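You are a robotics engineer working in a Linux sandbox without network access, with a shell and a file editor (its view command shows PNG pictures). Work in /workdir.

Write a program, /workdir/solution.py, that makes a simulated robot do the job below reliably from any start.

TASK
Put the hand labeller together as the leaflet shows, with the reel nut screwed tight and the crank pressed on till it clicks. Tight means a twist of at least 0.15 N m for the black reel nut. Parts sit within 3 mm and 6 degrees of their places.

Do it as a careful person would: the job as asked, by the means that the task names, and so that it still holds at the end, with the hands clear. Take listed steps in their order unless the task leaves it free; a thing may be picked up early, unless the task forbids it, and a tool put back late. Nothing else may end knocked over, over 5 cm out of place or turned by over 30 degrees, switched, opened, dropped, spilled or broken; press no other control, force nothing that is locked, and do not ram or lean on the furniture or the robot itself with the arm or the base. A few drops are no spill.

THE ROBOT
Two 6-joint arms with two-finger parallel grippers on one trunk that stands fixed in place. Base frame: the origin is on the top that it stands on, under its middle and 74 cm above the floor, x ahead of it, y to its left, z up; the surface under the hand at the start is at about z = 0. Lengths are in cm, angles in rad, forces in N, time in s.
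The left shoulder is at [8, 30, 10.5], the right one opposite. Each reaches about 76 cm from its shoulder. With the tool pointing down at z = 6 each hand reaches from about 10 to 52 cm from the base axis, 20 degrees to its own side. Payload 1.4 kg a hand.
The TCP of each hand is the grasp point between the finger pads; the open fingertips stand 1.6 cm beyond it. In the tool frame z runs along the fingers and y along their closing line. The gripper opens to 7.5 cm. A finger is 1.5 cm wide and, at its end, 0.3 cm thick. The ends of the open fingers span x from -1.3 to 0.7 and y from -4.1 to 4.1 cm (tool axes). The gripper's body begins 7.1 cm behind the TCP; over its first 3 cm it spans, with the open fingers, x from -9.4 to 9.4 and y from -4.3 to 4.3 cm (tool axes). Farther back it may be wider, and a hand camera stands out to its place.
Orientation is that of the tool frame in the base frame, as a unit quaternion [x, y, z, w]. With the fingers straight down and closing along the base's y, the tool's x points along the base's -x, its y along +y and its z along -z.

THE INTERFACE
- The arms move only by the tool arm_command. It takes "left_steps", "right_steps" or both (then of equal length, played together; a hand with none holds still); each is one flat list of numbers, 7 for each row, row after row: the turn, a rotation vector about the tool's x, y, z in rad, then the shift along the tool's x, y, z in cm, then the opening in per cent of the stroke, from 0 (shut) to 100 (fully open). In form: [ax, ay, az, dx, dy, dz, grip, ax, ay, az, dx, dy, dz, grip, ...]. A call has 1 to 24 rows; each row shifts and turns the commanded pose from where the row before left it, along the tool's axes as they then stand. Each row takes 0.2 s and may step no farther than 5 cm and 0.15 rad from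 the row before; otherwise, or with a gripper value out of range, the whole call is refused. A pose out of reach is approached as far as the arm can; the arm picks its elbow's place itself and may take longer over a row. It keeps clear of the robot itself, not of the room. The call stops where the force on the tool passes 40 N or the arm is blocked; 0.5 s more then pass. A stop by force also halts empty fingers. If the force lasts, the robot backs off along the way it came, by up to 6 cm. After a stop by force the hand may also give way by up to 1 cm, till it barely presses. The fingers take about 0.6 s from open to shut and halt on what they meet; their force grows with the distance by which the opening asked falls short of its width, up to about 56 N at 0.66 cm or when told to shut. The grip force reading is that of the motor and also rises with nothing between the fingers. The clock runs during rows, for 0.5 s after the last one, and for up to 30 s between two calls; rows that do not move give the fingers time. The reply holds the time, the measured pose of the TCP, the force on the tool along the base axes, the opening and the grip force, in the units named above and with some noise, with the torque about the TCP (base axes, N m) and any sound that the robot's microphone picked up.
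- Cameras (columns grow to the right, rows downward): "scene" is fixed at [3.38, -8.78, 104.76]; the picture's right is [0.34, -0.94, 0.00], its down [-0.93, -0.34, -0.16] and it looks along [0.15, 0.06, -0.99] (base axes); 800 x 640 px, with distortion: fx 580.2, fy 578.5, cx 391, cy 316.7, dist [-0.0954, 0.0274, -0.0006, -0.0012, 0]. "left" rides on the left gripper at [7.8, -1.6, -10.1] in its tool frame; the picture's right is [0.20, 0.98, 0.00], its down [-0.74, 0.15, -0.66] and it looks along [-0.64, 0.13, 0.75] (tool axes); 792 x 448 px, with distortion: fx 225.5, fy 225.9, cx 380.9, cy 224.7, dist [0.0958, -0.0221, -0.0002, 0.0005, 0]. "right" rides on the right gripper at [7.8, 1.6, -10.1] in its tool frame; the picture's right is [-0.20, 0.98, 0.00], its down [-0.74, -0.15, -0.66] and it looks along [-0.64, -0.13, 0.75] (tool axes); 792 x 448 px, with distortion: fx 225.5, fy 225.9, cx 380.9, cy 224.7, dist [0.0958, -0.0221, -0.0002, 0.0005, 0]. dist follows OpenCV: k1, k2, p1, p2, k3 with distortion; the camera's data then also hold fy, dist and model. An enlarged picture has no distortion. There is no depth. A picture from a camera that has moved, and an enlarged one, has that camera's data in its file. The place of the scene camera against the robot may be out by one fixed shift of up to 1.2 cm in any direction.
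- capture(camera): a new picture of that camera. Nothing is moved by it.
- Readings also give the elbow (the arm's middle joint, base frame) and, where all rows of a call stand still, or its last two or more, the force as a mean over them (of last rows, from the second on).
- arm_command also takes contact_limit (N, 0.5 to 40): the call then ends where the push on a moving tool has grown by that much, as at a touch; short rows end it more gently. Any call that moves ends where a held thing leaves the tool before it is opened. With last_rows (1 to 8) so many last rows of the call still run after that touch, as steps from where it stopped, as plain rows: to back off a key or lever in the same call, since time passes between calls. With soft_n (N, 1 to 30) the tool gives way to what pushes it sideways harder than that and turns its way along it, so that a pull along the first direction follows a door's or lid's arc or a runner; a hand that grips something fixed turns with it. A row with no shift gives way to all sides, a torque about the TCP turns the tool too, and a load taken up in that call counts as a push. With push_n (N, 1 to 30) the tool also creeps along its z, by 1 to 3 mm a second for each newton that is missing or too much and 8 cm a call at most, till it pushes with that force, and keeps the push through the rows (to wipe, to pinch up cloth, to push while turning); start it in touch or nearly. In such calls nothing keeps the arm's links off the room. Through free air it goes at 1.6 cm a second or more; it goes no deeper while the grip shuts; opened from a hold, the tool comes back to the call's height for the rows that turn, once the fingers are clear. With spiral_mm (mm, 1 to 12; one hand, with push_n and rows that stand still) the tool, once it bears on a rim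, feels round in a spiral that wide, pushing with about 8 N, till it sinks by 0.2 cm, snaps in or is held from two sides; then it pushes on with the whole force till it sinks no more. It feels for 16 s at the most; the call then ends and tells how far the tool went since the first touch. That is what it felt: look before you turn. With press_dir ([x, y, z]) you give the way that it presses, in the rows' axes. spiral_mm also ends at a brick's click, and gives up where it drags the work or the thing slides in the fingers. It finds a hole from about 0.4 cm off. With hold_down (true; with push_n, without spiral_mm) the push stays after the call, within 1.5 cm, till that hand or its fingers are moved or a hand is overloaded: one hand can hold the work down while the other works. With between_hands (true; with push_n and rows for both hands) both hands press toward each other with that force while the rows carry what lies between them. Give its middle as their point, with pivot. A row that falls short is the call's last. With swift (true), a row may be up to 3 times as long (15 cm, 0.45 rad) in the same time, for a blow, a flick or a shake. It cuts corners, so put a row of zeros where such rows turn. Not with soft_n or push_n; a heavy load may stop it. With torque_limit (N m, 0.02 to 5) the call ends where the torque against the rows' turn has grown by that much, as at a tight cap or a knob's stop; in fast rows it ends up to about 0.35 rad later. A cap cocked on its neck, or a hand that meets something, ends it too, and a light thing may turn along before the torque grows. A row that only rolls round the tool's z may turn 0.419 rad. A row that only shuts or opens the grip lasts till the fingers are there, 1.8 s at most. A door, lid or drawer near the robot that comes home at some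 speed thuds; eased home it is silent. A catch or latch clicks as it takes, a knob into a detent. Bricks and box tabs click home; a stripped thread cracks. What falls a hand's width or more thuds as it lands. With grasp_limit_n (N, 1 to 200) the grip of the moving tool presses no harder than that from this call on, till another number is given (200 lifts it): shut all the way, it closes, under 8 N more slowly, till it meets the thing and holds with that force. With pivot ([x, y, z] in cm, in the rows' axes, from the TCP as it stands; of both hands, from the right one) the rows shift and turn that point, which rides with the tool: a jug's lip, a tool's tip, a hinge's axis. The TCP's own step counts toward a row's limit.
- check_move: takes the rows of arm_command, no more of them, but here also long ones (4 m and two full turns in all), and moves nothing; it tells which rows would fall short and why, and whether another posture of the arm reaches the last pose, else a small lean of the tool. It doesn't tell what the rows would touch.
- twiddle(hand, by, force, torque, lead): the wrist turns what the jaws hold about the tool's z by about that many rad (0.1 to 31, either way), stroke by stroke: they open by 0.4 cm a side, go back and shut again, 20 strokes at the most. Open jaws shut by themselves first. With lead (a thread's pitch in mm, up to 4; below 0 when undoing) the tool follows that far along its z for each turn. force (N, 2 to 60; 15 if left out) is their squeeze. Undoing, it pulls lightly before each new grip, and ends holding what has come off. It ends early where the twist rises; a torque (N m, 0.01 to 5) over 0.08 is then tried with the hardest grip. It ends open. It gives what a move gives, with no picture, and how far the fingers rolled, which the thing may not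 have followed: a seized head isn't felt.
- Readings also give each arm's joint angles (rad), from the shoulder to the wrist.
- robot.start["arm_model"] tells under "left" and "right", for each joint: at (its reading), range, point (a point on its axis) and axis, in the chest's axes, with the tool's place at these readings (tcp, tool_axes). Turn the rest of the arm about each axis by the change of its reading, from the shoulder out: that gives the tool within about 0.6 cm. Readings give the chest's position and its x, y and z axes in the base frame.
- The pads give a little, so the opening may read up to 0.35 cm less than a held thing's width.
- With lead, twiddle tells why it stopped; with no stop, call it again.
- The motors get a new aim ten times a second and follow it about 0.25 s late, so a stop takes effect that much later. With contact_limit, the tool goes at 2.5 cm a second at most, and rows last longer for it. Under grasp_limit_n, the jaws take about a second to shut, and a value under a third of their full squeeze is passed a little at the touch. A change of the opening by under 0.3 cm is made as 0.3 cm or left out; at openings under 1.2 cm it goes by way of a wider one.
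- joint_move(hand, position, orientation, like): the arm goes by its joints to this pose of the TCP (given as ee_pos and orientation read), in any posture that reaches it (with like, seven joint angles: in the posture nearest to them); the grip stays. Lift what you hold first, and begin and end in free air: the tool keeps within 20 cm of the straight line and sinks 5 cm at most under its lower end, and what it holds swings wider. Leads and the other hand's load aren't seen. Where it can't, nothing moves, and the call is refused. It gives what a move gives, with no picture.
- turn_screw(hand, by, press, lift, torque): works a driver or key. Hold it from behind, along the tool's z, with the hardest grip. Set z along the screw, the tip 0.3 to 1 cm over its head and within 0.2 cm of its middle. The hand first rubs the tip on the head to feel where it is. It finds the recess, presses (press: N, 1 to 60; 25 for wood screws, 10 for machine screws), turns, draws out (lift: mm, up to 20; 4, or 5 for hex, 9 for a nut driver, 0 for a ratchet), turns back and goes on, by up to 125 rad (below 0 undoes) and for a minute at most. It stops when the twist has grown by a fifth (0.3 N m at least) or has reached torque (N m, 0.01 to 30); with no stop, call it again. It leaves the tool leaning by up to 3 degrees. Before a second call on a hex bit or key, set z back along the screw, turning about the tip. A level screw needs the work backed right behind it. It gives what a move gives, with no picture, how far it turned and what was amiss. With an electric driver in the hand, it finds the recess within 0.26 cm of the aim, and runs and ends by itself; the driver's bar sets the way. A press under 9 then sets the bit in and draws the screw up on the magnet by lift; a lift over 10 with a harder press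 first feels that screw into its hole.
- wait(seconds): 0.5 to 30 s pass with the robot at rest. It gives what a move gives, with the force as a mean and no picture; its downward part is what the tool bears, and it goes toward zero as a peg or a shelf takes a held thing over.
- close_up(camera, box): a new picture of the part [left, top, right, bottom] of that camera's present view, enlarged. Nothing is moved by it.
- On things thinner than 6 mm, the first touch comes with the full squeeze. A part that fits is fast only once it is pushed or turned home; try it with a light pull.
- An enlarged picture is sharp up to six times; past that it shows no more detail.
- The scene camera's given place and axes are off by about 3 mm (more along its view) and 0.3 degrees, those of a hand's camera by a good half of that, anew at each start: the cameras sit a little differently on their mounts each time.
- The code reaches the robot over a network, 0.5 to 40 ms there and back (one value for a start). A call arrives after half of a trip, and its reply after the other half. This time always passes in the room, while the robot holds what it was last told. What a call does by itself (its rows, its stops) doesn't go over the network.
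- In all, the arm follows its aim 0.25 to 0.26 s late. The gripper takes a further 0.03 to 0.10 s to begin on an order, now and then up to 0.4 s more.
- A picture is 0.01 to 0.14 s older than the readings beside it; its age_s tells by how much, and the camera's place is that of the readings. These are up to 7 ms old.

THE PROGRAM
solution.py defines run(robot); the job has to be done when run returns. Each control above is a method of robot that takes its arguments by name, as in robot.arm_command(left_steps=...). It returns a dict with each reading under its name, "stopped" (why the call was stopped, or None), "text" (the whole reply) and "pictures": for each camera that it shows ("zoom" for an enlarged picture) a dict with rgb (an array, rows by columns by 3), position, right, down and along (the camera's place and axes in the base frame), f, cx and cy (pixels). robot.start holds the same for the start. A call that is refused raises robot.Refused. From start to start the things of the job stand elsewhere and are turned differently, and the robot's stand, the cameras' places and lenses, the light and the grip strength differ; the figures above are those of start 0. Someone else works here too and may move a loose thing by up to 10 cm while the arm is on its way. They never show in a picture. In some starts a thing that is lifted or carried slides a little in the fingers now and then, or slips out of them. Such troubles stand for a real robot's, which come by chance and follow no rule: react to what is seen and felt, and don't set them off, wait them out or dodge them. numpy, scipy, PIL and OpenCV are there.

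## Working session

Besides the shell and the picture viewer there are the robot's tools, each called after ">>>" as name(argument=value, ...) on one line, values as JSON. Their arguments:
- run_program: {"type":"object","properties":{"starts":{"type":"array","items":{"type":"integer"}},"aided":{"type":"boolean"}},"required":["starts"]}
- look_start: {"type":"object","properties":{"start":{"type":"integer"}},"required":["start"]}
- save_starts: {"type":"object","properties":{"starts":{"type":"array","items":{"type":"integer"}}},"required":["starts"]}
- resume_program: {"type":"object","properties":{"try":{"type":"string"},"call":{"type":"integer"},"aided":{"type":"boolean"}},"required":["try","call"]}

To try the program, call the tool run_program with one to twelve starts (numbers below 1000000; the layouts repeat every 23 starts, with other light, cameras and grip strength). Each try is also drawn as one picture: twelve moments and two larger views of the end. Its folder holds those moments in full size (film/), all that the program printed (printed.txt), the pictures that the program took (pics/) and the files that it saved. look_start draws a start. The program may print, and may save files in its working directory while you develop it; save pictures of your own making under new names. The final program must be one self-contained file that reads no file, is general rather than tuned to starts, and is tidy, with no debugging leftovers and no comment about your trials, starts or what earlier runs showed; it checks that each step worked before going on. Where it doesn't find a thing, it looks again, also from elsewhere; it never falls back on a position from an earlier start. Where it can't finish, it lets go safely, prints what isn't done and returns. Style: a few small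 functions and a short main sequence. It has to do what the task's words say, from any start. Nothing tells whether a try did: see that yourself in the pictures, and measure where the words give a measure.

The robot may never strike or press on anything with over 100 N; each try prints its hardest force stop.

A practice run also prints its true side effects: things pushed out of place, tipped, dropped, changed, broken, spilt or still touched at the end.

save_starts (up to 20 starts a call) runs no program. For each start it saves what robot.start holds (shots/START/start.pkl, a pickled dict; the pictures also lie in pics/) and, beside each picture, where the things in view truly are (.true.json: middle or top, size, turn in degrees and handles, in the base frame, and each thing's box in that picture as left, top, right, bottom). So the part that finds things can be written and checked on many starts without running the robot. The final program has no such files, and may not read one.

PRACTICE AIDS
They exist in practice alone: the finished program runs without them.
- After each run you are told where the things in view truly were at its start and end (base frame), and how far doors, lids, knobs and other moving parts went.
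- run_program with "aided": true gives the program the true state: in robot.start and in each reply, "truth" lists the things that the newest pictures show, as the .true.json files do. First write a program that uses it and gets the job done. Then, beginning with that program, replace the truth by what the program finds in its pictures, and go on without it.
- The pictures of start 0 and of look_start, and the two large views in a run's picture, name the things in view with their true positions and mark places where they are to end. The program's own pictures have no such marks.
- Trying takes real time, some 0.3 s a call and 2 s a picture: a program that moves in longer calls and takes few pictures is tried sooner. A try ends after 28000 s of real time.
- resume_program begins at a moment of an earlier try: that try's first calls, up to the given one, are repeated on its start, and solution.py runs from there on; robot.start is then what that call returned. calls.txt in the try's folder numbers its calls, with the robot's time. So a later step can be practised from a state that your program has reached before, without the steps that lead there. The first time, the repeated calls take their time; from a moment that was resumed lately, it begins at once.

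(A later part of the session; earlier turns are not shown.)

```bash
cd /workdir/dev; cat f_arm.py g_bench.py h_travel.py i_survey.py
```

```text
# ---------------------------------------------------------------- moving an arm

class Trouble(Exception):
    """A step went otherwise than planned."""


class Kinematics:
    """An arm's true kinematics for a set of errors.

    These are the offsets of its six joints, the give of four of them per N m, the tilt of its foot,
    the TCP's shift at the home pose, the tool's turn and shift on the last link, and the play of the first joint.
    """

    USUAL = np.r_[np.zeros(6), np.array([0.04, 0.08, 0.5, 1.1, 0, -1]) * DEG, np.zeros(9), 0.15 * DEG]
    DOUBT = np.r_[np.array([0.5, 0.6, 0.7, 2.4, 2.0, 2.2, 0.02, 0.04, 0.2, 0.4, 0.4, 0.3]) * DEG, 0.2, 0.2, 0.2,
                  np.full(3, 0.15 * DEG), 0.08, 0.08, 0.1, 0.05 * DEG]
    HOME = np.array([0, 0.45, 1.45, 1.25, 0, 0])

    def __init__(self, hand, errors):
        self.hand, self.errors = hand, errors
        self.foot, self.tip = pose(turn=(*errors[10:12], 0)), pose(errors[18:21], errors[15:18])
        self.play = errors[21] * np.eye(6)[0]
        self.foot[:3, 3] = (link_poses(hand, self.HOME)[-1] - self.tool(self.joints(self.HOME, 0)))[:3, 3] + errors[12:15]

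    def offsets(self, q):
        return self.errors[:6] + (self.errors[6:10] * weight_torques(self.hand, q)) @ np.eye(4, 6, 1)

    def frames(self, q):
        frames = [self.foot @ link for link in link_poses(self.hand, q)]
        return frames[:-1] + [frames[-1] @ self.tip]

    def tool(self, q):
        return self.frames(q)[-1]

    def joints(self, motors, slack):
        """The true joint angles; slack (-1 to 1) tells against which side of its play the first motor lies."""
        return motors + self.offsets(motors) - slack * self.play

    def motors(self, q, slack):
        return q - self.offsets(q - self.offsets(q)) + np.multiply.outer(slack, self.play)

    def solve(self, tools):
        return joints_for(self.hand, inv(self.foot) @ tools @ inv(self.tip), self.errors[:6])


def slack_along(angles, slack, play):
    """The slack of a joint with this much play at each of a row of angles."""
    return np.array(list(itertools.accumulate(np.diff(angles), lambda s, d: np.clip(s + d / play, -1, 1), initial=slack)))


class Arm:
    """One arm, moved and seen in true poses: its readings are corrected by the errors learnt so far."""

    def __init__(self, robot, hand):
        self.robot, self.hand, self.model = robot, hand, Kinematics(hand, Kinematics.USUAL)
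        self.opening, self.held, self.hold, self.first_hold, self.held_width = STROKE, None, None, None, 0.0
        self.slack = 0.0
        self.take(robot.start)
        self.mount = self.given_mount = inv(link_poses(hand, self.motors)[-1]) @ camera_pose(robot.start["pictures"][hand])

    def take(self, reply):
        turn = Rotation.from_quat(reply[self.hand + "_orientation"]).as_rotvec()
        self.motors = joints_for(self.hand, pose(reply[self.hand + "_ee_pos"], turn))[0]
        self.width, self.reply = reply[self.hand + "_width"], reply
        return reply

    @property
    def q(self):
        return self.model.joints(self.motors, self.slack)

    @property
    def tool(self):
        return self.model.tool(self.q)

    def balls(self, q, width=None, load=None):
        """Balls that fill the upper arm, the forearm, and the hand with its load (balls in the tool's frame)."""
        frames = self.model.frames(q)
        hand = hand_balls(max(self.width, self.opening) if width is None else width, SIDE[self.hand])
        return (*arm_balls(frames), carried(frames[-1], hand if load is None else np.vstack([hand, load])))

    def drive(self, motors, **options):
        """One call that takes the motors from where they are through these angles, a row for each."""
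        motors = np.vstack([self.motors, motors])
        tools = link_poses(self.hand, motors)[-1]
        steps = inv(tools[:-1]) @ tools[1:]
        rows = np.hstack([turn_of(steps), steps[:, :3, 3]])
        rows /= np.maximum(np.maximum(norm(rows[:, :3], axis=1) / 0.149, norm(rows[:, 3:], axis=1) / 4.9), 1)[:, None]
        rows = np.column_stack([rows, np.full(len(rows), 100 * self.opening / STROKE)])
        reply = self.take(self.robot.arm_command(**{self.hand + "_steps": rows.round(5).ravel().tolist()}, **options))
        swings = np.r_[motors[0, 0], motors[1:, 0] - motors[-1, 0] + self.motors[0]]
        self.slack = slack_along(swings if np.ptp(swings) > 2 * DEG else swings[[0, -1]], self.slack, 0.15 * DEG)[-1]
        if self.held and self.width < 0.6 * self.held_width:
            name, self.held = self.held.kind.name, None
            raise Trouble(f"the {name} slipped out of the fingers")
        return reply["stopped"]

    def follow(self, way, stride=3.5, **options):
        """Move through joint angles, easing in and out; tells why it stopped on the way, if it did."""
        way = np.vstack([self.q, way])
        way = np.vstack([np.linspace(a, b, 40, endpoint=False) for a, b in zip(way, way[1:])] + [way[-1]])
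        motors = self.model.motors(way, slack_along(way[:, 0], self.slack, 0.04 * DEG))
        tools = link_poses(self.hand, motors)[-1]
        steps = inv(tools[:-1]) @ tools[1:]
        effort = np.maximum(norm(steps[:, :3, 3], axis=1) / stride, norm(turn_of(steps), axis=1) / 0.13)
        effort = np.cumsum(np.r_[0, effort + 1e-9])
        calls = np.linspace(0, effort[-1], 2 + int(effort[-1] / 20))
        for first, last in zip(calls, calls[1:]):
            count = np.arange(int(min(3 * (last - first) + 1, last - first + 3)))
            pace = np.cumsum(np.minimum(np.minimum(count + 1, count[::-1] + 1), 3))
            marks = first + (last - first) * pace / pace[-1]
            stopped = self.drive(np.column_stack([np.interp(marks, effort, joint) for joint in motors.T]), **options)
            if stopped:
                return stopped
        return None

    def glide(self, goal, stride=1.5, **options):
        """Move the tool straight to a pose."""
        start = self.tool
        path, margin = self.model.solve(np.array([nudge(start, share * gap(start, goal)) for share in np.linspace(0.2, 1, 5)]))
        if margin.min() < -0.03:
            raise Trouble("the arm can't get there")
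        return self.follow(path, stride, **options)

    def settle(self, goal, within_cm=0.15, **options):
        """Glide to a pose, and again while the arm comes to rest beside it."""
        for _ in range(7):
            miss = gap(self.tool, goal)
            if norm(miss * (5, 5, 5, 1, 1, 0.5)) < within_cm:
                return
            if self.glide(goal, **options):
                raise Trouble("the hand met something")
        if norm(gap(self.tool, goal)[3:]) > within_cm + 0.3:
            raise Trouble("the arm doesn't get there")

    def grip(self, opening, **options):
        self.opening = min(opening, STROKE)
        self.drive(self.motors, **options)

    def look(self, points=None):
        """A view by the hand's camera, enlarged about these points."""
        picture = enlarge(self.robot, self.hand, self.tool @ self.mount, points)
        self.motors = joints_for(self.hand, camera_pose(picture) @ inv(self.given_mount))[0]
        view = View(picture, self.tool @ self.mount, [(finger_shape(self.width), self.tool, 0.12)])
        view.tool = self.tool
        return view

    def find_mount(self):
        """Measure where the camera sits on the hand, by the fingers in its pictures."""
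        shifts = []
        for opening in (2.0, 5.0):
            self.grip(opening)
            view = self.look(place(self.tool, around(-0.5 * Z, np.array([1.5, opening / 2 + 0.5, 2.2]))))
            view.camera, view.screens = self.given_mount, []
            cov = spread(0.002, 0.15, self.given_mount[:3, 3])
            shifts.append(best_fit([view], finger_shape(self.width), ONLY, cov, (0.4, 0.2, 0.1, 0.07), jitters=8))
            note("mount", self.hand, fmt(shifts[-1].at), round(shifts[-1].score, 2))  # DEV
        weights = [inv(found.cov) for found in shifts]
        mean = np.linalg.solve(sum(weights), sum(w @ gap(np.eye(4), found.at) for w, found in zip(weights, shifts)))
        self.mount = inv(nudge(np.eye(4), mean)) @ self.given_mount


# ---------------------------------------------------------------- what is where

class Thing:
    """A part at a pose."""

    def __init__(self, kind, at):
        self.kind, self.at = kind, at

    @property
    def middle(self):
        return place(self.at, self.kind.middle)


def hull_of(balls):
    corners = np.array(list(itertools.product((-0.75, 0.75), repeat=3)))
    return Solid((balls[:, None, :3] + balls[:, None, 3:] * np.vstack([corners[[0, 3, 5, 6]], around(0, 1.1)])).reshape(-1, 3))


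class Bench:
    """The arms, the board, the base with the parts fitted so far (in its frame), and the loose parts."""

    BASE_DOUBT = np.array([0.015, 1.0, 1.0])
    ROOM = [box((-60, 120), (-120, 120), (-5, 0)), *STAND]

    def __init__(self, robot):
        self.robot, self.arms = robot, [Arm(robot, hand) for hand in HANDS]
        self.camera = camera_pose(robot.start["pictures"]["scene"])
        self.board = self.base = None
        self.loose, self.fitted, self.mistaken = [], [], []
        self.cov = np.diag(np.r_[self.BASE_DOUBT, Kinematics.DOUBT, Kinematics.DOUBT] ** 2)

    def other(self, arm):
        return self.arms[arm is self.arms[0]]

    def missing(self, kind):
        """How many parts of a kind are neither fitted, held nor known to lie somewhere."""
        things = self.loose + self.fitted + [arm.held for arm in self.arms if arm.held]
        return sum(step.kind is kind for step in JOB) - sum(thing.kind is kind for thing in things)

    def false_spots(self, kind):
        """Where the hand has more than once come for a part of this kind in vain."""
        spots = [thing.middle for thing in self.mistaken if thing.kind is kind]
        return [a for a, b in itertools.combinations(spots, 2) if norm(a - b) < 1]

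    def machine(self, but=None):
        return BASE + [solid for thing in self.fitted if thing is not but for solid in moved(thing.kind.shape, thing.at)]

    def bodies(self, arm=None, but=None):
        """All that an arm must keep clear of."""
        bodies = [(self.ROOM, np.eye(4))] + [(thing.kind.shape, thing.at) for thing in self.loose if thing is not but]
        if self.board is not None:
            bodies += [(BOARD + SURROUNDINGS, self.board), (self.machine(), self.base)]
        if arm:
            other = self.other(arm)
            bodies.append(([hull_of(balls) for balls in other.balls(other.q)], np.eye(4)))
        return bodies

    def ground(self, point):
        """The height of the level surface under a point."""
        return BASE_FOOT + BASE_TOP if within(self.base, point, 13, 7.5) else BOARD_TOP * float(within(self.board, point, 33, 15))

    def look(self, points=None):
        return View(enlarge(self.robot, "scene", self.camera, points), self.camera)

    def chart(self, view):
        return Map(view, np.vstack([balls for arm in self.arms for balls in arm.balls(arm.q)]))

    def find_board(self):
        """Find the board, and level the scene camera by it."""
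        view = self.look()
        guess = self.chart(view).slab((1, 0, -1), 33, 15, np.arange(-120, -59, 2.5) * DEG, 0)
        found = best_fit([view], BOARD, [guess], spread((0.01, 0.01, 0.03), 1), (2, 1, 0.6, 0.4), jitters=6)
        note("board", fmt(found.at), round(found.score, 2))  # DEV
        if found.score < 0.3:
            raise Trouble("the board isn't to be seen")
        self.camera = levelled(found.at, 0) @ inv(found.at) @ self.camera
        return levelled(found.at, 0)

    def find_base(self):
        """Find the base, either way round, with the scene camera."""
        guess = self.chart(self.look()).slab((-0.5, 1, -0.5), 13, 7.5, np.arange(0, 180, 5) * DEG, BASE_FOOT)
        view = self.look(place(guess, BASE[0].points * 1.1))
        found = best_fit([view], self.machine(), guess @ SPINS[::12], spread((0.003, 0.003, 0.05), (1, 1, 0.02)), (1.5, 0.7, 0.4, 0.2), jitters=4)
        note("base", fmt(found.at), round(found.score, 2))  # DEV
        if found.score < 0.3:
            raise Trouble("the base isn't to be seen")
        self.base = levelled(found.at, BASE_FOOT)
        self.cov[:3], self.cov[:, :3] = 0, 0
        self.cov[:3, :3] = np.diag(self.BASE_DOUBT ** 2)

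    def believe(self, step):
        """The base's pose and the arms' kinematics after a step in all that self.cov covers."""
        return (nudge(self.base, np.r_[0, 0, step[:3], 0]),
                [Kinematics(arm.hand, arm.model.errors + part) for arm, part in zip(self.arms, np.split(step[3:], 2))])

    def sight_base(self, arm, views):
        """Fit the base in views from the hand's present pose, learn from it, and give the base's pose in the tool's frame."""
        tool = arm.tool
        self.cov[:3, :3] += np.diag([0.001, 0.02, 0.02]) ** 2

        def expected(step):
            base, models = self.believe(step)
            model = models[self.arms.index(arm)]
            return tool @ inv(model.tool(model.joints(arm.motors, arm.slack))) @ base

        step, noise = np.zeros(len(self.cov)), spread(0.15 * DEG, 0.05, tool[:3, 3] - self.base[:3, 3])
        slope = np.column_stack([gap(self.base, expected(d)) / 1e-4 for d in 1e-4 * np.eye(len(step))])
        doubt = slope @ self.cov @ slope.T + noise
        reach = np.clip(1.5 * np.trace(doubt[3:, 3:]) ** 0.5, 0.5, 3.5)
        hiding = [(thing.kind.shape, thing.at, 0.4) for thing in self.loose]
        hiding += [(arm.held.kind.shape, tool @ arm.hold, 0.15)] if arm.held else []
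        shown = [view.behind(hiding) for view in views]
        for boldness in (1, 3):
            found = best_fit(shown, self.machine(), [self.base], 4 * boldness * doubt, np.geomspace(reach, 0.1, 5),
                             jitters=int(8 * boldness * reach))
            if found.score > 0.55:
                break
        miss = gap(self.base, found.at)
        surprise = miss @ inv(doubt + found.cov) @ miss
        note("sight", arm.hand, f"score {found.score:.2f} seen {found.seen:.0f} reach {reach:.1f} chi {surprise:.0f}", fmt(inv(self.base) @ found.at))  # DEV
        picture("base", shown, [(self.machine(), found.at)])  # DEV
        if found.score < 0.45 or found.seen < 60:
            raise Trouble("the base isn't where it was")
        if surprise > 40:
            self.cov[:3, :3] += np.diag(miss[2:5] ** 2)
            noise *= 4
        gain = self.cov @ slope.T @ inv(slope @ self.cov @ slope.T + noise + found.cov)
        for _ in range(3):
            step = gain @ (gap(expected(step), found.at) + slope @ step)
        self.cov -= gain @ slope @ self.cov
        self.base, (self.arms[0].model, self.arms[1].model) = self.believe(step)
        return inv(tool) @ found.at


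# ---------------------------------------------------------------- getting about

def clearances(arm, q, bodies, width=None, load=None):
    """The least distance of the arm, at these joint angles, from each solid of bodies and from its own upper arm."""
    upper, fore, hand = arm.balls(np.atleast_2d(q), width, load)
    rough = hand[:, (hand[0, :, 3] > 1) | (np.arange(hand.shape[1]) % 8 == 0), None]
    own = norm(rough[..., :3] - upper[:, None, :, :3], axis=-1) - rough[..., 3] - upper[:, None, :, 3]
    return np.r_[gaps(np.concatenate([fore, hand], 1), bodies), min(own.min(), 3.0)]


def load_of(kind, hold):
    """Balls that fill a held part, in the tool's frame."""
    points = np.vstack([s.middle + share * (s.points[::1 + len(s.points) // 16] - s.middle)
                        for s in kind.shape if not s.inner for share in ((1, 1, 1), (0.4, 0.4, 1))])
    return np.column_stack([place(hold, points), np.full(len(points), 0.2)])


def raised(arm, q, height):
    """Joint angles with the tool at least this high, straight above its place as far as the joints allow."""
    tool = arm.model.tool(q)
    if tool[2, 3] >= height:
        return q
    tool[2, 3] = height
    return np.clip(arm.model.solve(tool)[0], np.minimum(q, LOWEST + (0.1, 0.1, 0.55, 0.1, 0.1, 0.1)), np.maximum(q, HIGHEST - 0.1))


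def travel(bench, arm, goal):
    """Take the arm to these joint angles by a way that is high and clear."""
    bodies, start = bench.bodies(arm), arm.q
    load = load_of(arm.held.kind, arm.hold) if arm.held else None
    ends = clearances(arm, np.array([start, goal]), bodies, load=load)
    needed = np.minimum(2.0, ends - 0.25 * np.abs(ends) - 0.1)
    for attempt in range(80):
        height = (13, 17, 23)[attempt % 3]
        way = [start, raised(arm, start, height), raised(arm, goal, height), goal]
        if attempt >= 3:
            way.insert(2, np.clip((way[1] + way[2]) / 2 + RANDOM.normal(0, 0.2 + attempt / 150, 6), LOWEST + 0.3, HIGHEST - 0.3))
        legs = (np.linspace(a, b, 3 + int(10 * np.abs(a - b).max())) for a, b in zip(way, way[1:]))
        if all(arm.model.solve(arm.model.tool(leg))[1].min() > -0.05
               and (clearances(arm, leg, bodies, load=load) > needed).all() for leg in legs):
            note("travel", arm.hand, attempt, goal.round(2))  # DEV
            if arm.follow(way[1:]):
                raise Trouble("the arm was stopped on its way")
            return
    raise Trouble("there is no clear way for the arm")


def park(bench, arm, swing=0.1):
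    """Fold the arm up over its shoulder, out of the other's way and of the scene camera's; a load stays low."""
    goal = np.r_[swing * SIDE[arm.hand], (-0.1, 1.8, 1.3) if arm.held else (-0.7, 1.7, 0.2), 0, 0]
    if np.abs(arm.q - goal).max() > 0.15:
        travel(bench, arm, goal)


def viewpoints(bench, arm, target, count):
    """Joint angles, each unlike the ones before, at which the hand's camera looks at a point from well above the parts."""
    q = RANDOM.uniform((-1.7, -0.6, 0.6, -0.2, -0.6, -1.5), (1.7, 1.3, 2.8, 1.35, 0.6, 1.5), (20000, 6))
    tools = arm.model.tool(q)
    cameras = tools @ arm.mount
    rays = target - cameras[:, :3, 3]
    off_axis, distance = angle_between(rays, cameras[:, :3, 2]), norm(rays, axis=1)
    usable = (tools[:, 2, 3] > 12) & (tools[:, 2, 2] < -0.75) & (angle_between(rays, -Z) < 0.9)
    q = q[np.argsort(off_axis + distance / 25 + 9 * ~usable)[:40]]
    bodies, apart = bench.bodies(arm), np.linspace(9, 8, len(q))
    while count and apart.max() > 0:
        best = apart.argmax()
        apart[best] = 0
        if clearances(arm, q[best], bodies).min() > 2.5:
            apart, count = np.minimum(apart, norm(q - q[best], axis=1)), count - 1
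            yield q[best]


def calibrate(bench):
    """Learn each arm's errors from views of the base, and bring the scene camera into line with the arms."""
    first = bench.base
    for arm in bench.arms:
        arm.find_mount()
        seen = 0
        for q in viewpoints(bench, arm, bench.base[:3, 3], 8):
            travel(bench, arm, q)
            try:
                bench.sight_base(arm, [arm.look(place(bench.base, BASE[0].points * 1.2))])
                seen += 1
            except Trouble:
                continue
            if seen == 4:
                break
        park(bench, arm)
        note("errors", arm.hand, (arm.model.errors[:12] / DEG).round(1), arm.model.errors[12:15].round(2), arm.model.errors[18:21].round(2), (arm.model.errors[21] / DEG).round(2), fmt(bench.base))  # DEV
    shift = bench.base @ inv(first)
    bench.camera, bench.board = shift @ bench.camera, shift @ bench.board


# ---------------------------------------------------------------- finding the loose parts

SEARCH_ORDER = (COVER, SPOOL, NEST, HUB, ROLL, DRUM, CRANK, NUT, ROLLER, PLATE)


def search(bench, kind, chart, look):
    """The likeliest part of a kind in a chart, each spot seen enlarged by look; None if there is none."""
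    known = [thing for thing in bench.loose] + [Thing(thing.kind, bench.base @ thing.at) for thing in bench.fitted]
    taken = [(place(thing.at, s.middle), s.half[:2].max() + 0.6) for thing in known for s in thing.kind.shape]
    taken += [(place(bench.base, (*SLOT, 2)), 2.6)] + [(spot, 1.5) for spot in bench.false_spots(kind)]
    best, least = None, 0.4
    for spot in chart.spots(kind, taken, 4):
        view = look(around(spot, kind.radius + 3))
        for effort in (1, 5):
            found = identify(view, kind, spot, bench.ground(spot), effort)
            rating = found.score * min(1.0, 0.5 + chart.agreement(kind, found.at)) * (found.seen > 15)
            if rating > least:
                best, least = Thing(kind, found.at), rating
                picture("find", [view], [(kind.shape, found.at)])  # DEV
            if not 0.28 < rating < 0.68 or rating < least - 0.15:
                break
        if least > 0.68:
            break
    note("search", kind.name, f"{least:.2f}", best and fmt(best.at), best and true_near(kind, best.middle))  # DEV
    return best


def update(bench, chart, look):
    """Forget the loose parts that a chart shows to be gone, and add the missing ones that it shows."""
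    chart.balance(bench.board, bench.base)
    for thing in list(bench.loose):
        if thing.kind is not PLATE and chart.shows(thing.middle) and chart.agreement(thing.kind, thing.at) < 0.2:
            note("gone", thing.kind.name)  # DEV
            bench.loose.remove(thing)
    for kind in SEARCH_ORDER:
        for _ in range(bench.missing(kind)):
            found = find_plate(bench, chart, look) if kind is PLATE else search(bench, kind, chart, look)
            bench.loose += [found] if found else []


def find_plate(bench, chart, look):
    """The peel plate, standing in its holder or else lying anywhere."""
    stand = bench.board @ PLATE_STAND
    if chart.shows(stand[:3, 3]):
        view = look(around(place(stand, PLATE.middle), 4)).behind([(BOARD[1:], bench.board, 0.1)])
        found = best_fit([view], PLATE.shape, [stand], spread(0.03, (0.4, 0.4, 0.15)), (0.6, 0.3, 0.15, 0.1), jitters=12)
        note("plate", round(found.score, 2), fmt(inv(stand) @ found.at), true_near(PLATE, place(found.at, PLATE.middle)))  # DEV
        picture("plate", [view], [(PLATE.shape, found.at)])  # DEV
        if found.score > 0.3 and all(norm(spot - stand[:3, 3]) > 3 for spot in bench.false_spots(PLATE)):
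            return Thing(PLATE, found.at)
    return search(bench, PLATE, chart, look)


def survey(bench, kind):
    """Bring the list of loose parts up to date, looking from more and more places until it has one of this kind."""
    def known():
        return [thing for thing in bench.loose if thing.kind is kind]

    for swings in ((0.1, 0.1), (-0.6, 0.6), (0.6, -0.15)):
        for arm, swing in zip(bench.arms, swings):
            park(bench, arm, swing)
        update(bench, bench.chart(bench.look()), bench.look)
        if known():
            return known()
    for x, y in itertools.product((20, 40), (-36, -12, 12, 36)):
        arm = bench.arms[y < 0]
        park(bench, bench.other(arm))
        for q in viewpoints(bench, arm, np.array([x, y, 6.0]), 1):
            travel(bench, arm, q)
            update(bench, bench.chart(arm.look()), arm.look)
        if known():
            return known()
    bench.mistaken.clear()
    raise Trouble(f"the {kind.name} isn't to be found")
```

```bash
cd /workdir/dev; cat j_plan.py k_steps.py l_finish.py m_main.py
```

```text
# ---------------------------------------------------------------- choosing how to take and put a part

APPROACH, SPARE_OPENING = 5.0, 1.5


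def lifted(tool, rise):
    return pose(np.multiply.outer(rise, Z)) @ tool


class Grasp:
    """A tool pose in a part's frame, with the part's width between the pads."""

    def __init__(self, tool, width, cost):
        self.tool, self.width, self.cost = tool, width, cost


@functools.cache
def grasps_of(kind):
    leans = [0] + [side * lean for lean in (10, 20, 30, 38, 45, 52, 65, 80, 95, 110) for side in (1, -1)]
    grasps = [Grasp(pose(point) @ pointing((0, 0, 0), heading * DEG, lean * DEG) @ pose(-depth * Z), width,
                    rank + 3 * (depth - 1) + min(abs(lean) / 30, 1.5))
              for rank, (point, width, headings) in enumerate(kind.grips)
              for heading, lean, depth in itertools.product(headings, leans, (1.0, 1.3))]
    return [g for g in grasps if gaps(carried(g.tool, hand_balls(g.width + 0.4, 1)), [(kind.shape, np.eye(4))]).min() > 0.05]


class Stances:
    """What it costs an arm to come straight down on a part at any of its poses, with each grasp.

    The costs begin with what the joints' limits tell; the room around the hand is added on demand.
    """

    def __init__(self, arm, poses, grasps, rise, bodies, extra=0.0):
        self.arm, self.poses, self.grasps, self.bodies = arm, poses, grasps, bodies
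        tools = poses @ np.array([grasp.tool for grasp in grasps])[:, None]
        self.q, margin = arm.model.solve(np.array([lifted(tools, share * rise) for share in (0, 0.4, 1)]))
        margin, tilt = margin.min(0), angle_between(tools[..., :3, 2], -Z)
        strain = 0.15 / np.maximum(margin, 0.01) + tilt ** 2 + 0.1 * np.sum(self.q[0, ..., 4:] ** 2, -1)
        self.costs = np.where((margin > 0.03) & (tilt < 62 * DEG), strain + extra, np.inf)
        self.checked = np.zeros(self.costs.shape, bool)

    def best(self, grasp):
        return self.poses[self.costs[grasp].argmin()]

    def confirm(self, grasp):
        """Whether the cheapest stance with a grasp has its whole cost already; if not, it gets it."""
        at = grasp, self.costs[grasp].argmin()
        if self.checked[at]:
            return True
        width = min(self.grasps[grasp].width + SPARE_OPENING, STROKE)
        room = clearances(self.arm, self.q[:, at[0], at[1]], self.bodies, width)
        self.costs[at] += np.inf if room.min() < 0.08 else 2 * np.sum(np.maximum(0.6 - room, 0) ** 2) + 3 * max(0, 2 - room[-1])
        self.checked[at] = True
        return False


def cheapest(*places, limit=np.inf):
    """Cost, arm's index and grasp's index of the cheapest way to serve all places (each: Stances for each arm)."""
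    own = np.array([grasp.cost for grasp in places[0][0].grasps])
    while True:
        totals = own + sum(np.array([stances.costs.min(1) for stances in place]) for place in places)
        arm, grasp = np.unravel_index(totals.argmin(), totals.shape)
        if totals[arm, grasp] >= limit:
            return np.inf, arm, grasp
        if all(place[arm].confirm(grasp) for place in places):
            return totals[arm, grasp], arm, grasp


class Goal:
    """Where a part is to go: on a level surface, or (with the step of the job) on the base."""

    def __init__(self, bench, kind, at=None, step=None):
        self.kind, self.step, self.extra = kind, step, 0.0
        self.poses, self.rise = (bench.base @ step.seat if step else at) @ kind.twins, APPROACH - 2
        if step:
            near = [s for s in bench.machine() if norm(s.middle[:2] - step.seat[:2, 3]) < kind.radius + 1]
            self.rise = max(s.points[:, 2].max() for s in near + BASE[:1]) + 1.5 - step.seat[2, 3]
        if step and kind is CRANK:
            self.poses, self.extra = self.poses[0] @ SPINS, np.minimum(np.arange(len(SPINS)), 1.0)

    def stances(self, arm, grasps, bodies):
        leans = np.array([[angle_between(grasp.tool[:3, 2], -Z)] for grasp in grasps])
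        return Stances(arm, self.poses, grasps, self.rise, bodies, self.extra + 60 * leans * (self.kind is NUT and bool(self.step)))


def free_poses(bench, kind, bodies):
    """Poses in which a part could rest for a while, clear of everything, the handiest first."""
    spots = np.array([(x, y, 0.0) for x in range(12, 46, 3) for y in range(-42, 43, 3)])
    ring = (kind.radius + 1) * SPINS[::3, :3, 0]
    rests = kind.rests[:1 if kind is PLATE else 2]
    for spot in spots[np.argsort(norm(spots - (28, 0, 0), axis=1) + RANDOM.uniform(0, 20, len(spots)))]:
        levels = {bench.ground(point) for point in spot + ring}
        spot[2] = max(levels)
        if len(levels) == 1 and spot[2] <= BOARD_TOP:
            balls = np.column_stack([spot + np.vstack([ring, 0.4 * ring]) + 1.3 * Z, np.zeros(16)])
            if np.sum(gaps(balls, bodies) < 2.2) <= 2:
                for rest, heading in itertools.product(rests, SPINS[::3]):
                    if heading[0, 0] == 1 or not (kind.round and rest[2, 2] == 1):
                        yield pose(spot) @ heading @ rest


def plan(bench, things, step, shunned):
    """The thing, arm, grasp and goal for the next move: to the seat if that goes well, else to a better place."""
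    grasps, moves = grasps_of(step.kind), []
    for thing in things:
        bodies = bench.bodies(but=thing)
        takes = [Stances(arm, thing.at @ thing.kind.twins, grasps, APPROACH, bodies) for arm in bench.arms]
        for arm, tool in shunned:
            tools = takes[0].poses @ np.array([grasp.tool for grasp in grasps])[:, None]
            takes[bench.arms.index(arm)].costs += 3 * (norm((tools - tool)[..., :3, :] * (3, 3, 3, 1), axis=(2, 3)) < 2)
        seat = Goal(bench, step.kind, step=step)
        puts = [seat.stances(arm, grasps, bodies) for arm in bench.arms]
        moves.append((*cheapest(takes, puts), thing, takes, seat))
        limit = min(move[0] for move in moves) - 5
        if limit > 3 and cheapest(takes)[0] < np.inf:
            for at in itertools.islice(free_poses(bench, step.kind, bodies), 250):
                halt = Goal(bench, step.kind, at)
                between = [halt.stances(arm, grasps, bodies) for arm in bench.arms]
                first = cheapest(takes, between, limit=limit)
                if first[0] < np.inf:
                    rest = min(cheapest(between, puts, limit=limit - first[0])[0], 30 + norm(at[:2, 3] - (28, 0)))
                    if first[0] + rest < limit:
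                        limit = first[0] + rest
                        moves.append((limit + 5, *first[1:], thing, takes, halt))
    cost, arm, grasp, thing, takes, goal = min(moves, key=lambda move: move[0])
    if cost == np.inf:
        raise Trouble(f"the {step.kind.name} can't be taken where it lies")
    thing.at = takes[arm].best(grasp)
    note("plan", step.kind.name, f"cost {cost:.1f}", bench.arms[arm].hand, "lean", round(angle_between(grasps[grasp].tool[:3, 2], -Z) / DEG), "grip", grasps[grasp].width, "seat" if goal.step else "HALT " + fmt(goal.poses[0]), "tilt", round(angle_between((thing.at @ grasps[grasp].tool)[:3, 2], -Z) / DEG))  # DEV
    return thing, bench.arms[arm], grasps[grasp], goal


# ---------------------------------------------------------------- taking a part and putting it on

def look_at(arm, kind, at, margin=1.0):
    return arm.look(around(place(at, kind.middle), kind.radius + margin))


def measure(bench, views, thing, guess):
    """A loose part's pose from the hand's views of it, flat on the surface under it unless they clearly show otherwise."""
    hiding = [(bench.machine(), bench.base, 0.2), (BOARD[1:], bench.board, 0.1)]
    hiding += [(other.kind.shape, other.at, 0.3) for other in bench.loose if other is not thing]
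    views, kind = [view.behind(hiding) for view in views], thing.kind
    flat = laid_flat(kind, guess, bench.ground(place(guess, kind.middle)))
    plain = track(views, kind, flat, spread((0.012, 0.012, 0.1), (0.4, 0.4, 0.1)))
    free = track(views, kind, guess, spread(0.12, 0.4, guess[:3, :3] @ kind.middle))
    found = likelier(plain, free)
    note("measure", kind.name, f"flat {plain.score:.2f} free {free.score:.2f} seen {found.seen:.0f}", found.at[:3, 3].round(2), "free-flat", gap(plain.at, free.at).round(2), true_near(kind, place(found.at, kind.middle)))  # DEV
    picture("measure", views[-1:], [(kind.shape, found.at)])  # DEV
    if found.score < 0.33:
        bench.loose.remove(thing)
        bench.mistaken.append(thing)
        raise Trouble(f"the {kind.name} isn't where it was")
    return found.at


def sight_load(arm, view):
    """See how the held part sits between the fingers."""
    kind, tool = arm.held.kind, view.tool
    axes, lever = np.kron(np.eye(2), tool[:3, :3]), Z - arm.first_hold[:3, 3]
    plain, free = (track([view], kind, tool @ arm.first_hold, axes @ spread(turn, shift, lever) @ axes.T)
                   for turn, shift in (((0.01, 0.015, 0.015), (0.04, 0.03, 0.04)), ((0.04, 0.2, 0.1), (0.4, 0.04, 0.4))))
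    found = likelier(plain, free)
    note("load", f"plain {plain.score:.2f} free {free.score:.2f} seen {found.seen:.0f} w {arm.width}", "plain", gap(arm.first_hold, inv(tool) @ plain.at).round(2), "free", gap(arm.first_hold, inv(tool) @ free.at).round(2), true_near(kind, place(found.at, kind.middle)))  # DEV
    picture("load", [view], [(kind.shape, found.at)])  # DEV
    arm.hold = inv(tool) @ found.at
    if found is free:
        arm.first_hold = arm.hold


def sight_on_pin(bench, arm, thing, at):
    """Fit a part that sits on a pin, at a height that isn't known well."""
    kind = thing.kind
    view = look_at(arm, kind, at, 2).behind([(bench.machine(but=thing), bench.base, 0.05)])
    found = track([view], kind, at, spread((0.03, 0.03, 0.1), (0.08, 0.08, 0.5)))
    note("on pin", kind.name, f"{found.score:.2f}", gap(at, found.at).round(2), true_near(kind, place(found.at, kind.middle)))  # DEV
    picture("pin", [view], [(kind.shape, found.at)])  # DEV
    return found


def hover(bench, arm, tool, width):
    """Bring the hand, open for this width, to above a pose."""
    park(bench, bench.other(arm))
    arm.opening = min(width + SPARE_OPENING, STROKE)
    travel(bench, arm, arm.model.solve(lifted(tool, APPROACH))[0])


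def take(bench, arm, thing, grasp):
    """Grip a loose part, guided by the hand's camera, and lift it; False if it turns out to lie otherwise than planned."""
    hover(bench, arm, thing.at @ grasp.tool, grasp.width)
    guess, views = thing.at, []
    for rise, closeness in ((APPROACH, 2.0), (2.2, 0.2), (0, 0.1)):
        arm.settle(lifted(thing.at @ grasp.tool, rise), closeness)
        views.append(look_at(arm, thing.kind, thing.at))
        thing.at = measure(bench, views, thing, guess)
        if norm(gap(guess @ grasp.tool, thing.at @ grasp.tool) * (4, 4, 4, 1, 1, 0.5)) > 1.2:
            return False
    arm.settle(thing.at @ grasp.tool, 0.15)
    shift = gap(inv(grasp.tool), inv(arm.tool) @ thing.at)
    arm.grip(0, grasp_limit_n=15 if thing.kind is ROLL else 25)
    note("gripped", arm.width, arm.reply[arm.hand + "_grasp_force"], shift.round(2))  # DEV
    bench.loose.remove(thing)
    if not 0.75 * grasp.width - 0.08 < arm.width < grasp.width + 0.2:
        raise Trouble(f"the {thing.kind.name} isn't between the fingers as it should be")
    arm.held, arm.held_width = thing, arm.width
    arm.hold = arm.first_hold = nudge(inv(grasp.tool), shift * (0, 1, 0, 1, 0, 1))
    arm.glide(lifted(arm.tool, APPROACH))
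    sight_load(arm, look_at(arm, thing.kind, arm.tool @ arm.hold))
    return True


def let_go(arm):
    """Open the fingers and take them straight up."""
    arm.held = None
    arm.grip(arm.width + SPARE_OPENING + 0.1)
    arm.glide(lifted(arm.tool, APPROACH))


def lower(arm, goal, limits=(8, 12)):
    """Go down to a pose, pressing harder after each stop that gained nothing; gives the height that is left."""
    left = gap(goal, arm.tool)[5]
    for limit in limits:
        before = np.inf
        while left > 0.1 and before - left > 0.15:
            arm.glide(lifted(goal, -0.2), 0.5, contact_limit=limit)
            before, left = left, gap(goal, arm.tool)[5]
            note("down", limit, bool(arm.reply["stopped"]), gap(goal, arm.tool).round(2), arm.reply[arm.hand + "_force"])  # DEV
    return left


def feel_in(arm):
    """Search in a small spiral, pressing down, until the held part sinks."""
    down = (inv(link_poses(arm.hand, arm.motors)[-1]) @ link_poses(arm.hand, arm.model.motors(arm.model.solve(lifted(arm.tool, -1))[0], arm.slack))[-1])[:3, 3]
    arm.drive([arm.motors] * 3, push_n=10, spiral_mm=3, press_dir=unit(down).round(4).tolist())
    note("spiral", arm.reply["text"][-300:].replace("\n", "|"))  # DEV


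def carrying_stances(bench, arm, goal):
    """The stances for putting the held part at a goal; None if there is none."""
    stances = goal.stances(arm, [Grasp(inv(arm.hold), arm.width, 0)], bench.bodies(arm))
    return stances if cheapest([stances])[0] < np.inf else None


def bring(bench, arm, goal):
    """Carry the held part to above its goal; gives the pose that it is to have there."""
    stances = carrying_stances(bench, arm, goal)
    if not stances:
        raise Trouble(f"the {goal.kind.name} can't be put there as it is held")
    travel(bench, arm, arm.model.solve(lifted(stances.best(0) @ inv(arm.hold), goal.rise))[0])
    return stances.best(0)


def set_aside(bench, arm, goal=None):
    """Put the held part down at a goal, or else on any free spot."""
    thing = arm.held
    goals = (Goal(bench, thing.kind, at) for at in itertools.islice(free_poses(bench, thing.kind, bench.bodies()), 300))
    goal = next((g for g in itertools.chain([goal], goals) if g and carrying_stances(bench, arm, g)), None)
    if not goal:
        return False
    thing.at = bring(bench, arm, goal)
    sight_load(arm, look_at(arm, thing.kind, arm.tool @ arm.hold))
    arm.settle(lifted(thing.at @ inv(arm.hold), 0.6), 0.2)
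    lower(arm, thing.at @ inv(arm.hold), [6])
    let_go(arm)
    bench.loose.append(thing)
    return True


def aim(bench, arm, seat):
    """Look at the base and the held part; gives the tool's pose for the part to be at seat (in the base's frame)."""
    kind = arm.held.kind
    near = np.vstack([around(place(at, kind.middle), kind.radius + 0.5) for at in (arm.tool @ arm.hold, bench.base @ seat)])
    views = [arm.look(place(bench.base, BASE[0].points * 1.1)), arm.look(near)]
    sight_load(arm, views[1])
    base = bench.sight_base(arm, views)
    return arm.tool @ base @ seat @ inv(arm.hold)


def insert(bench, arm, goal):
    """Put the held part on its seat, and see that it sits there."""
    thing, depth = arm.held, goal.step.travel
    seat = inv(bench.base) @ bring(bench, arm, goal)
    home = aim(bench, arm, seat)
    for attempt in range(4):
        arm.settle(lifted(home, depth + 0.5), 0.15)
        home = aim(bench, arm, seat)
        arm.settle(lifted(home, depth + 0.3), 0.06)
        left = lower(arm, home)
        if attempt and left > max(depth - 0.6, 0.3):
            feel_in(arm)
            left = lower(arm, home)
        if left < max(depth - 0.6, 0.3):
            break
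    else:
        raise Trouble(f"the {thing.kind.name} doesn't go on")
    let_go(arm)
    found = sight_on_pin(bench, arm, thing, bench.base @ seat)
    if found.score < 0.35 or abs(gap(bench.base @ seat, found.at)[5]) > 0.25:
        bench.loose += [Thing(thing.kind, found.at)] * (found.score >= 0.35)
        raise Trouble(f"the {thing.kind.name} doesn't sit on its place")
    bench.fitted.append(Thing(thing.kind, seat))


def put_on(bench, step, tried):
    """Fetch a step's part, regripping it where that is needed, and put it on its seat."""
    for arm in bench.arms:
        seat = Goal(bench, step.kind, step=step)
        if arm.held:
            tried.append(None)
            if (tried[-2:] == [None, None] or not carrying_stances(bench, arm, seat)) and set_aside(bench, arm):
                break
            return insert(bench, arm, seat)
    for _ in range(6):
        things = [thing for thing in bench.loose if thing.kind is step.kind] or survey(bench, step.kind)
        thing, arm, grasp, goal = plan(bench, things, step, [grip for grip in tried if grip])
        tried.append((arm, thing.at @ grasp.tool))
        if not take(bench, arm, thing, grasp):
            tried.pop()
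        elif goal.step or not set_aside(bench, arm, goal):
            return insert(bench, arm, Goal(bench, step.kind, step=step))
    raise Trouble(f"the {step.kind.name} can't be brought to its place")


# ---------------------------------------------------------------- screwing the nut tight, pressing the crank on

PITCH, TWIST = 0.125, 0.4


def widest_turn(bench, kind, at, angles, starts):
    """Arm, grasp, and first and last angle of the longest run of angles through which a part can be turned about its z."""
    grasps = [g for g in grasps_of(kind) if g.width == kind.grips[0][1] and g.tool[2, 2] < -0.8]
    bodies, runs = bench.bodies(), []
    for arm in bench.arms:
        stances = Stances(arm, at @ spin(Z, angles), grasps, APPROACH, bodies)
        for index, start in itertools.product(range(len(grasps)), starts):
            costs = stances.costs[index, start:start + 14]
            count = int(np.cumprod(costs < 4).sum())
            if count:
                runs.append((4 * grasps[index].cost + costs[:count].mean() - count, arm, grasps[index], angles[start],
                             angles[start + count - 1], stances.q[0, index, start:start + count]))
    for _, arm, grasp, first, last, q in sorted(runs, key=lambda run: run[0]):
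        if clearances(arm, q, bodies, grasp.width + SPARE_OPENING).min() > 0.08:
            note("turn", kind.name, arm.hand, round(first, 2), round(last, 2), fmt(grasp.tool))  # DEV
            return arm, grasp, first, last
    raise Trouble(f"the {kind.name} can't be turned")


def sweep(arm, angle, axis, sink=0.0, **options):
    """Turn the tool about the upright line through a point, going down by sink."""
    shares = np.linspace(0, 1, 25)[1:]
    tools = pose(axis - np.outer(shares, sink * Z), np.outer(shares, angle * Z)) @ pose(-axis) @ arm.tool
    return arm.follow(arm.model.solve(tools)[0], **options)


def grip_on_pin(bench, arm, thing, at, grasp, force, rises):
    """Look at a fitted part from these heights above its grasp, grip it, and give its pose."""
    for rise in rises:
        arm.settle(lifted(at @ grasp.tool, rise), 0.3)
        found = sight_on_pin(bench, arm, thing, at)
        if found.score < 0.33:
            raise Trouble(f"the {thing.kind.name} isn't where it was")
        at = found.at @ spin(unit(np.cross(found.at[2, :3], Z)), -angle_between(found.at[2, :3], Z))
    arm.settle(at @ grasp.tool, 0.12)
    arm.grip(0, grasp_limit_n=force)
    if abs(arm.width - grasp.width) > 0.4:
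        raise Trouble(f"the {thing.kind.name} isn't between the fingers as it should be")
    return at


def tighten(bench):
    """Screw the nut down, stroke by stroke, until two strokes running are stopped by its twist."""
    nut = bench.fitted[-1]
    arm, grasp, first, last = widest_turn(bench, NUT, bench.base @ nut.at, -np.arange(38) * 15 * DEG, range(24))
    at, sink, stops = bench.base @ nut.at @ spin(Z, first), PITCH * (first - last) / (2 * np.pi), 0
    hover(bench, arm, at @ grasp.tool, grasp.width)
    for stroke in range(int(60 / (first - last + 0.1))):
        at = grip_on_pin(bench, arm, nut, at, grasp, 42, [0] if stroke else [APPROACH, 0])
        nut.at[2, 3], start = at[2, 3] - BASE_FOOT, arm.tool
        stopped = sweep(arm, last - first, at[:3, 3], sink + 0.05, torque_limit=TWIST)
        turned = (0.5 - turn_of(arm.tool @ inv(start))[2]) % (2 * np.pi) - 0.5
        note("stroke", stroke, stopped and stopped[:60], arm.width, round(turned, 2), arm.reply[arm.hand + "_force"], arm.reply[arm.hand + "_wrist_torque"])  # DEV
        stops = stops + 1 if "torque" in (stopped or "") and (turned < 0.4 or not stops) else 0
        arm.grip(grasp.width + SPARE_OPENING)
        if stops == 2:
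            break
        sweep(arm, turned, at[:3, 3])
    arm.glide(lifted(arm.tool, APPROACH))
    if stops < 2 or nut.at[2, 3] > NUT_SEAT[2, 3] + 0.25:
        raise Trouble("the black nut doesn't get tight on the cover")
    nut.at = NUT_SEAT


def press_crank(bench):
    """Turn the crank as the leaflet shows it, and press it on until it clicks."""
    crank = bench.fitted[-1]
    for stroke in range(3):
        at, left = bench.base @ crank.at, turn_of(CRANK_SEAT @ inv(crank.at))[2]
        arm, grasp, _, reached = widest_turn(bench, CRANK, at, np.linspace(0, left, 2 + int(abs(left) / (15 * DEG))), [0])
        hover(bench, arm, at @ grasp.tool, grasp.width)
        at = grip_on_pin(bench, arm, crank, at, grasp, 200, [APPROACH, 0])
        hold = inv(arm.tool) @ at
        sweep(arm, reached + turn_of(bench.base @ crank.at @ inv(at))[2], at[:3, 3])
        crank.at = crank.at @ spin(Z, reached)
        if reached == left or stroke == 2:
            break
        let_go(arm)
    checkpoint(bench, "press")  # DEV
    home = arm.tool
    for limit in (8, 12, 16, 20, 25, 30, 35):
        stopped = arm.glide(lifted(home, -1.5), 0.3, contact_limit=limit)
        note(limit, stopped and stopped[:20], gap(home, arm.tool).round(2), arm.reply[arm.hand + '_force'], [k for k in arm.reply if 'left' not in k and 'right' not in k], [l for l in arm.reply['text'].split('\n') if not l.startswith(('left', 'right', 'chest', 't:', 'stopped'))])  # DEV
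        if "click" in arm.reply["text"]:
            break
    let_go(arm)
    sight_on_pin(bench, arm, crank, bench.base @ crank.at)


# ---------------------------------------------------------------- the job

def get_ready(bench):
    """Find the board and the base, and learn the arms' errors."""
    for arm in bench.arms:
        park(bench, arm)
    board = bench.find_board()
    bench.find_base()
    bench.board = board
    calibrate(bench)


def clear_hands(bench):
    """Take each hand up from the work, letting go of what it doesn't carry, and out of the way."""
    for arm in bench.arms:
        arm.grip(0 if arm.held else max(arm.opening, arm.width + SPARE_OPENING * (arm.opening == 0)))
        if arm.tool[2, 3] < 11:
            arm.follow([raised(arm, arm.q, share * 12 + (1 - share) * arm.tool[2, 3]) for share in (0.3, 0.6, 1)])
    for arm in bench.arms:
        park(bench, arm)


def persist(bench, action, tries):
    """Do a step; after a trouble, clear the hands, see how things stand now and try again."""
    for attempt in range(tries):
        try:
            if attempt and bench.board is not None:
                clear_hands(bench)
                bench.find_base()
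                update(bench, bench.chart(bench.look()), bench.look)
            return action(bench)
        except (Trouble, bench.robot.Refused) as trouble:
            print("Trouble:", trouble)
            note("TROUBLE", trouble)  # DEV
    raise Trouble("it went wrong too often")


def put_away(bench):
    """Put down whatever is still held, and clear the hands."""
    for arm in bench.arms:
        if arm.held and not set_aside(bench, arm):
            lower(arm, lifted(arm.tool, -arm.tool[2, 3]), [8])
            let_go(arm)
    clear_hands(bench)


def leaflet():
    """The steps of the job, each as words and an action."""
    yield "find the labeller", get_ready
    for step in JOB:
        yield f"fit the {step.kind.name}", functools.partial(put_on, step=step, tried=[])
        if step.kind is NUT:
            yield "screw the nut tight", tighten
    yield "press the crank on", press_crank


def run(robot):
    robot = Spy(robot)  # DEV
    bench, steps = Bench(robot), list(leaflet())
    try:
        while steps:
            persist(bench, steps[0][1], 10)
            checkpoint(bench, steps[0][0])  # DEV
            steps.pop(0)
    except Trouble:
        print("Not done:", "; ".join(words for words, _ in steps))
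    with contextlib.suppress(Trouble):
        persist(bench, put_away, 3)
```

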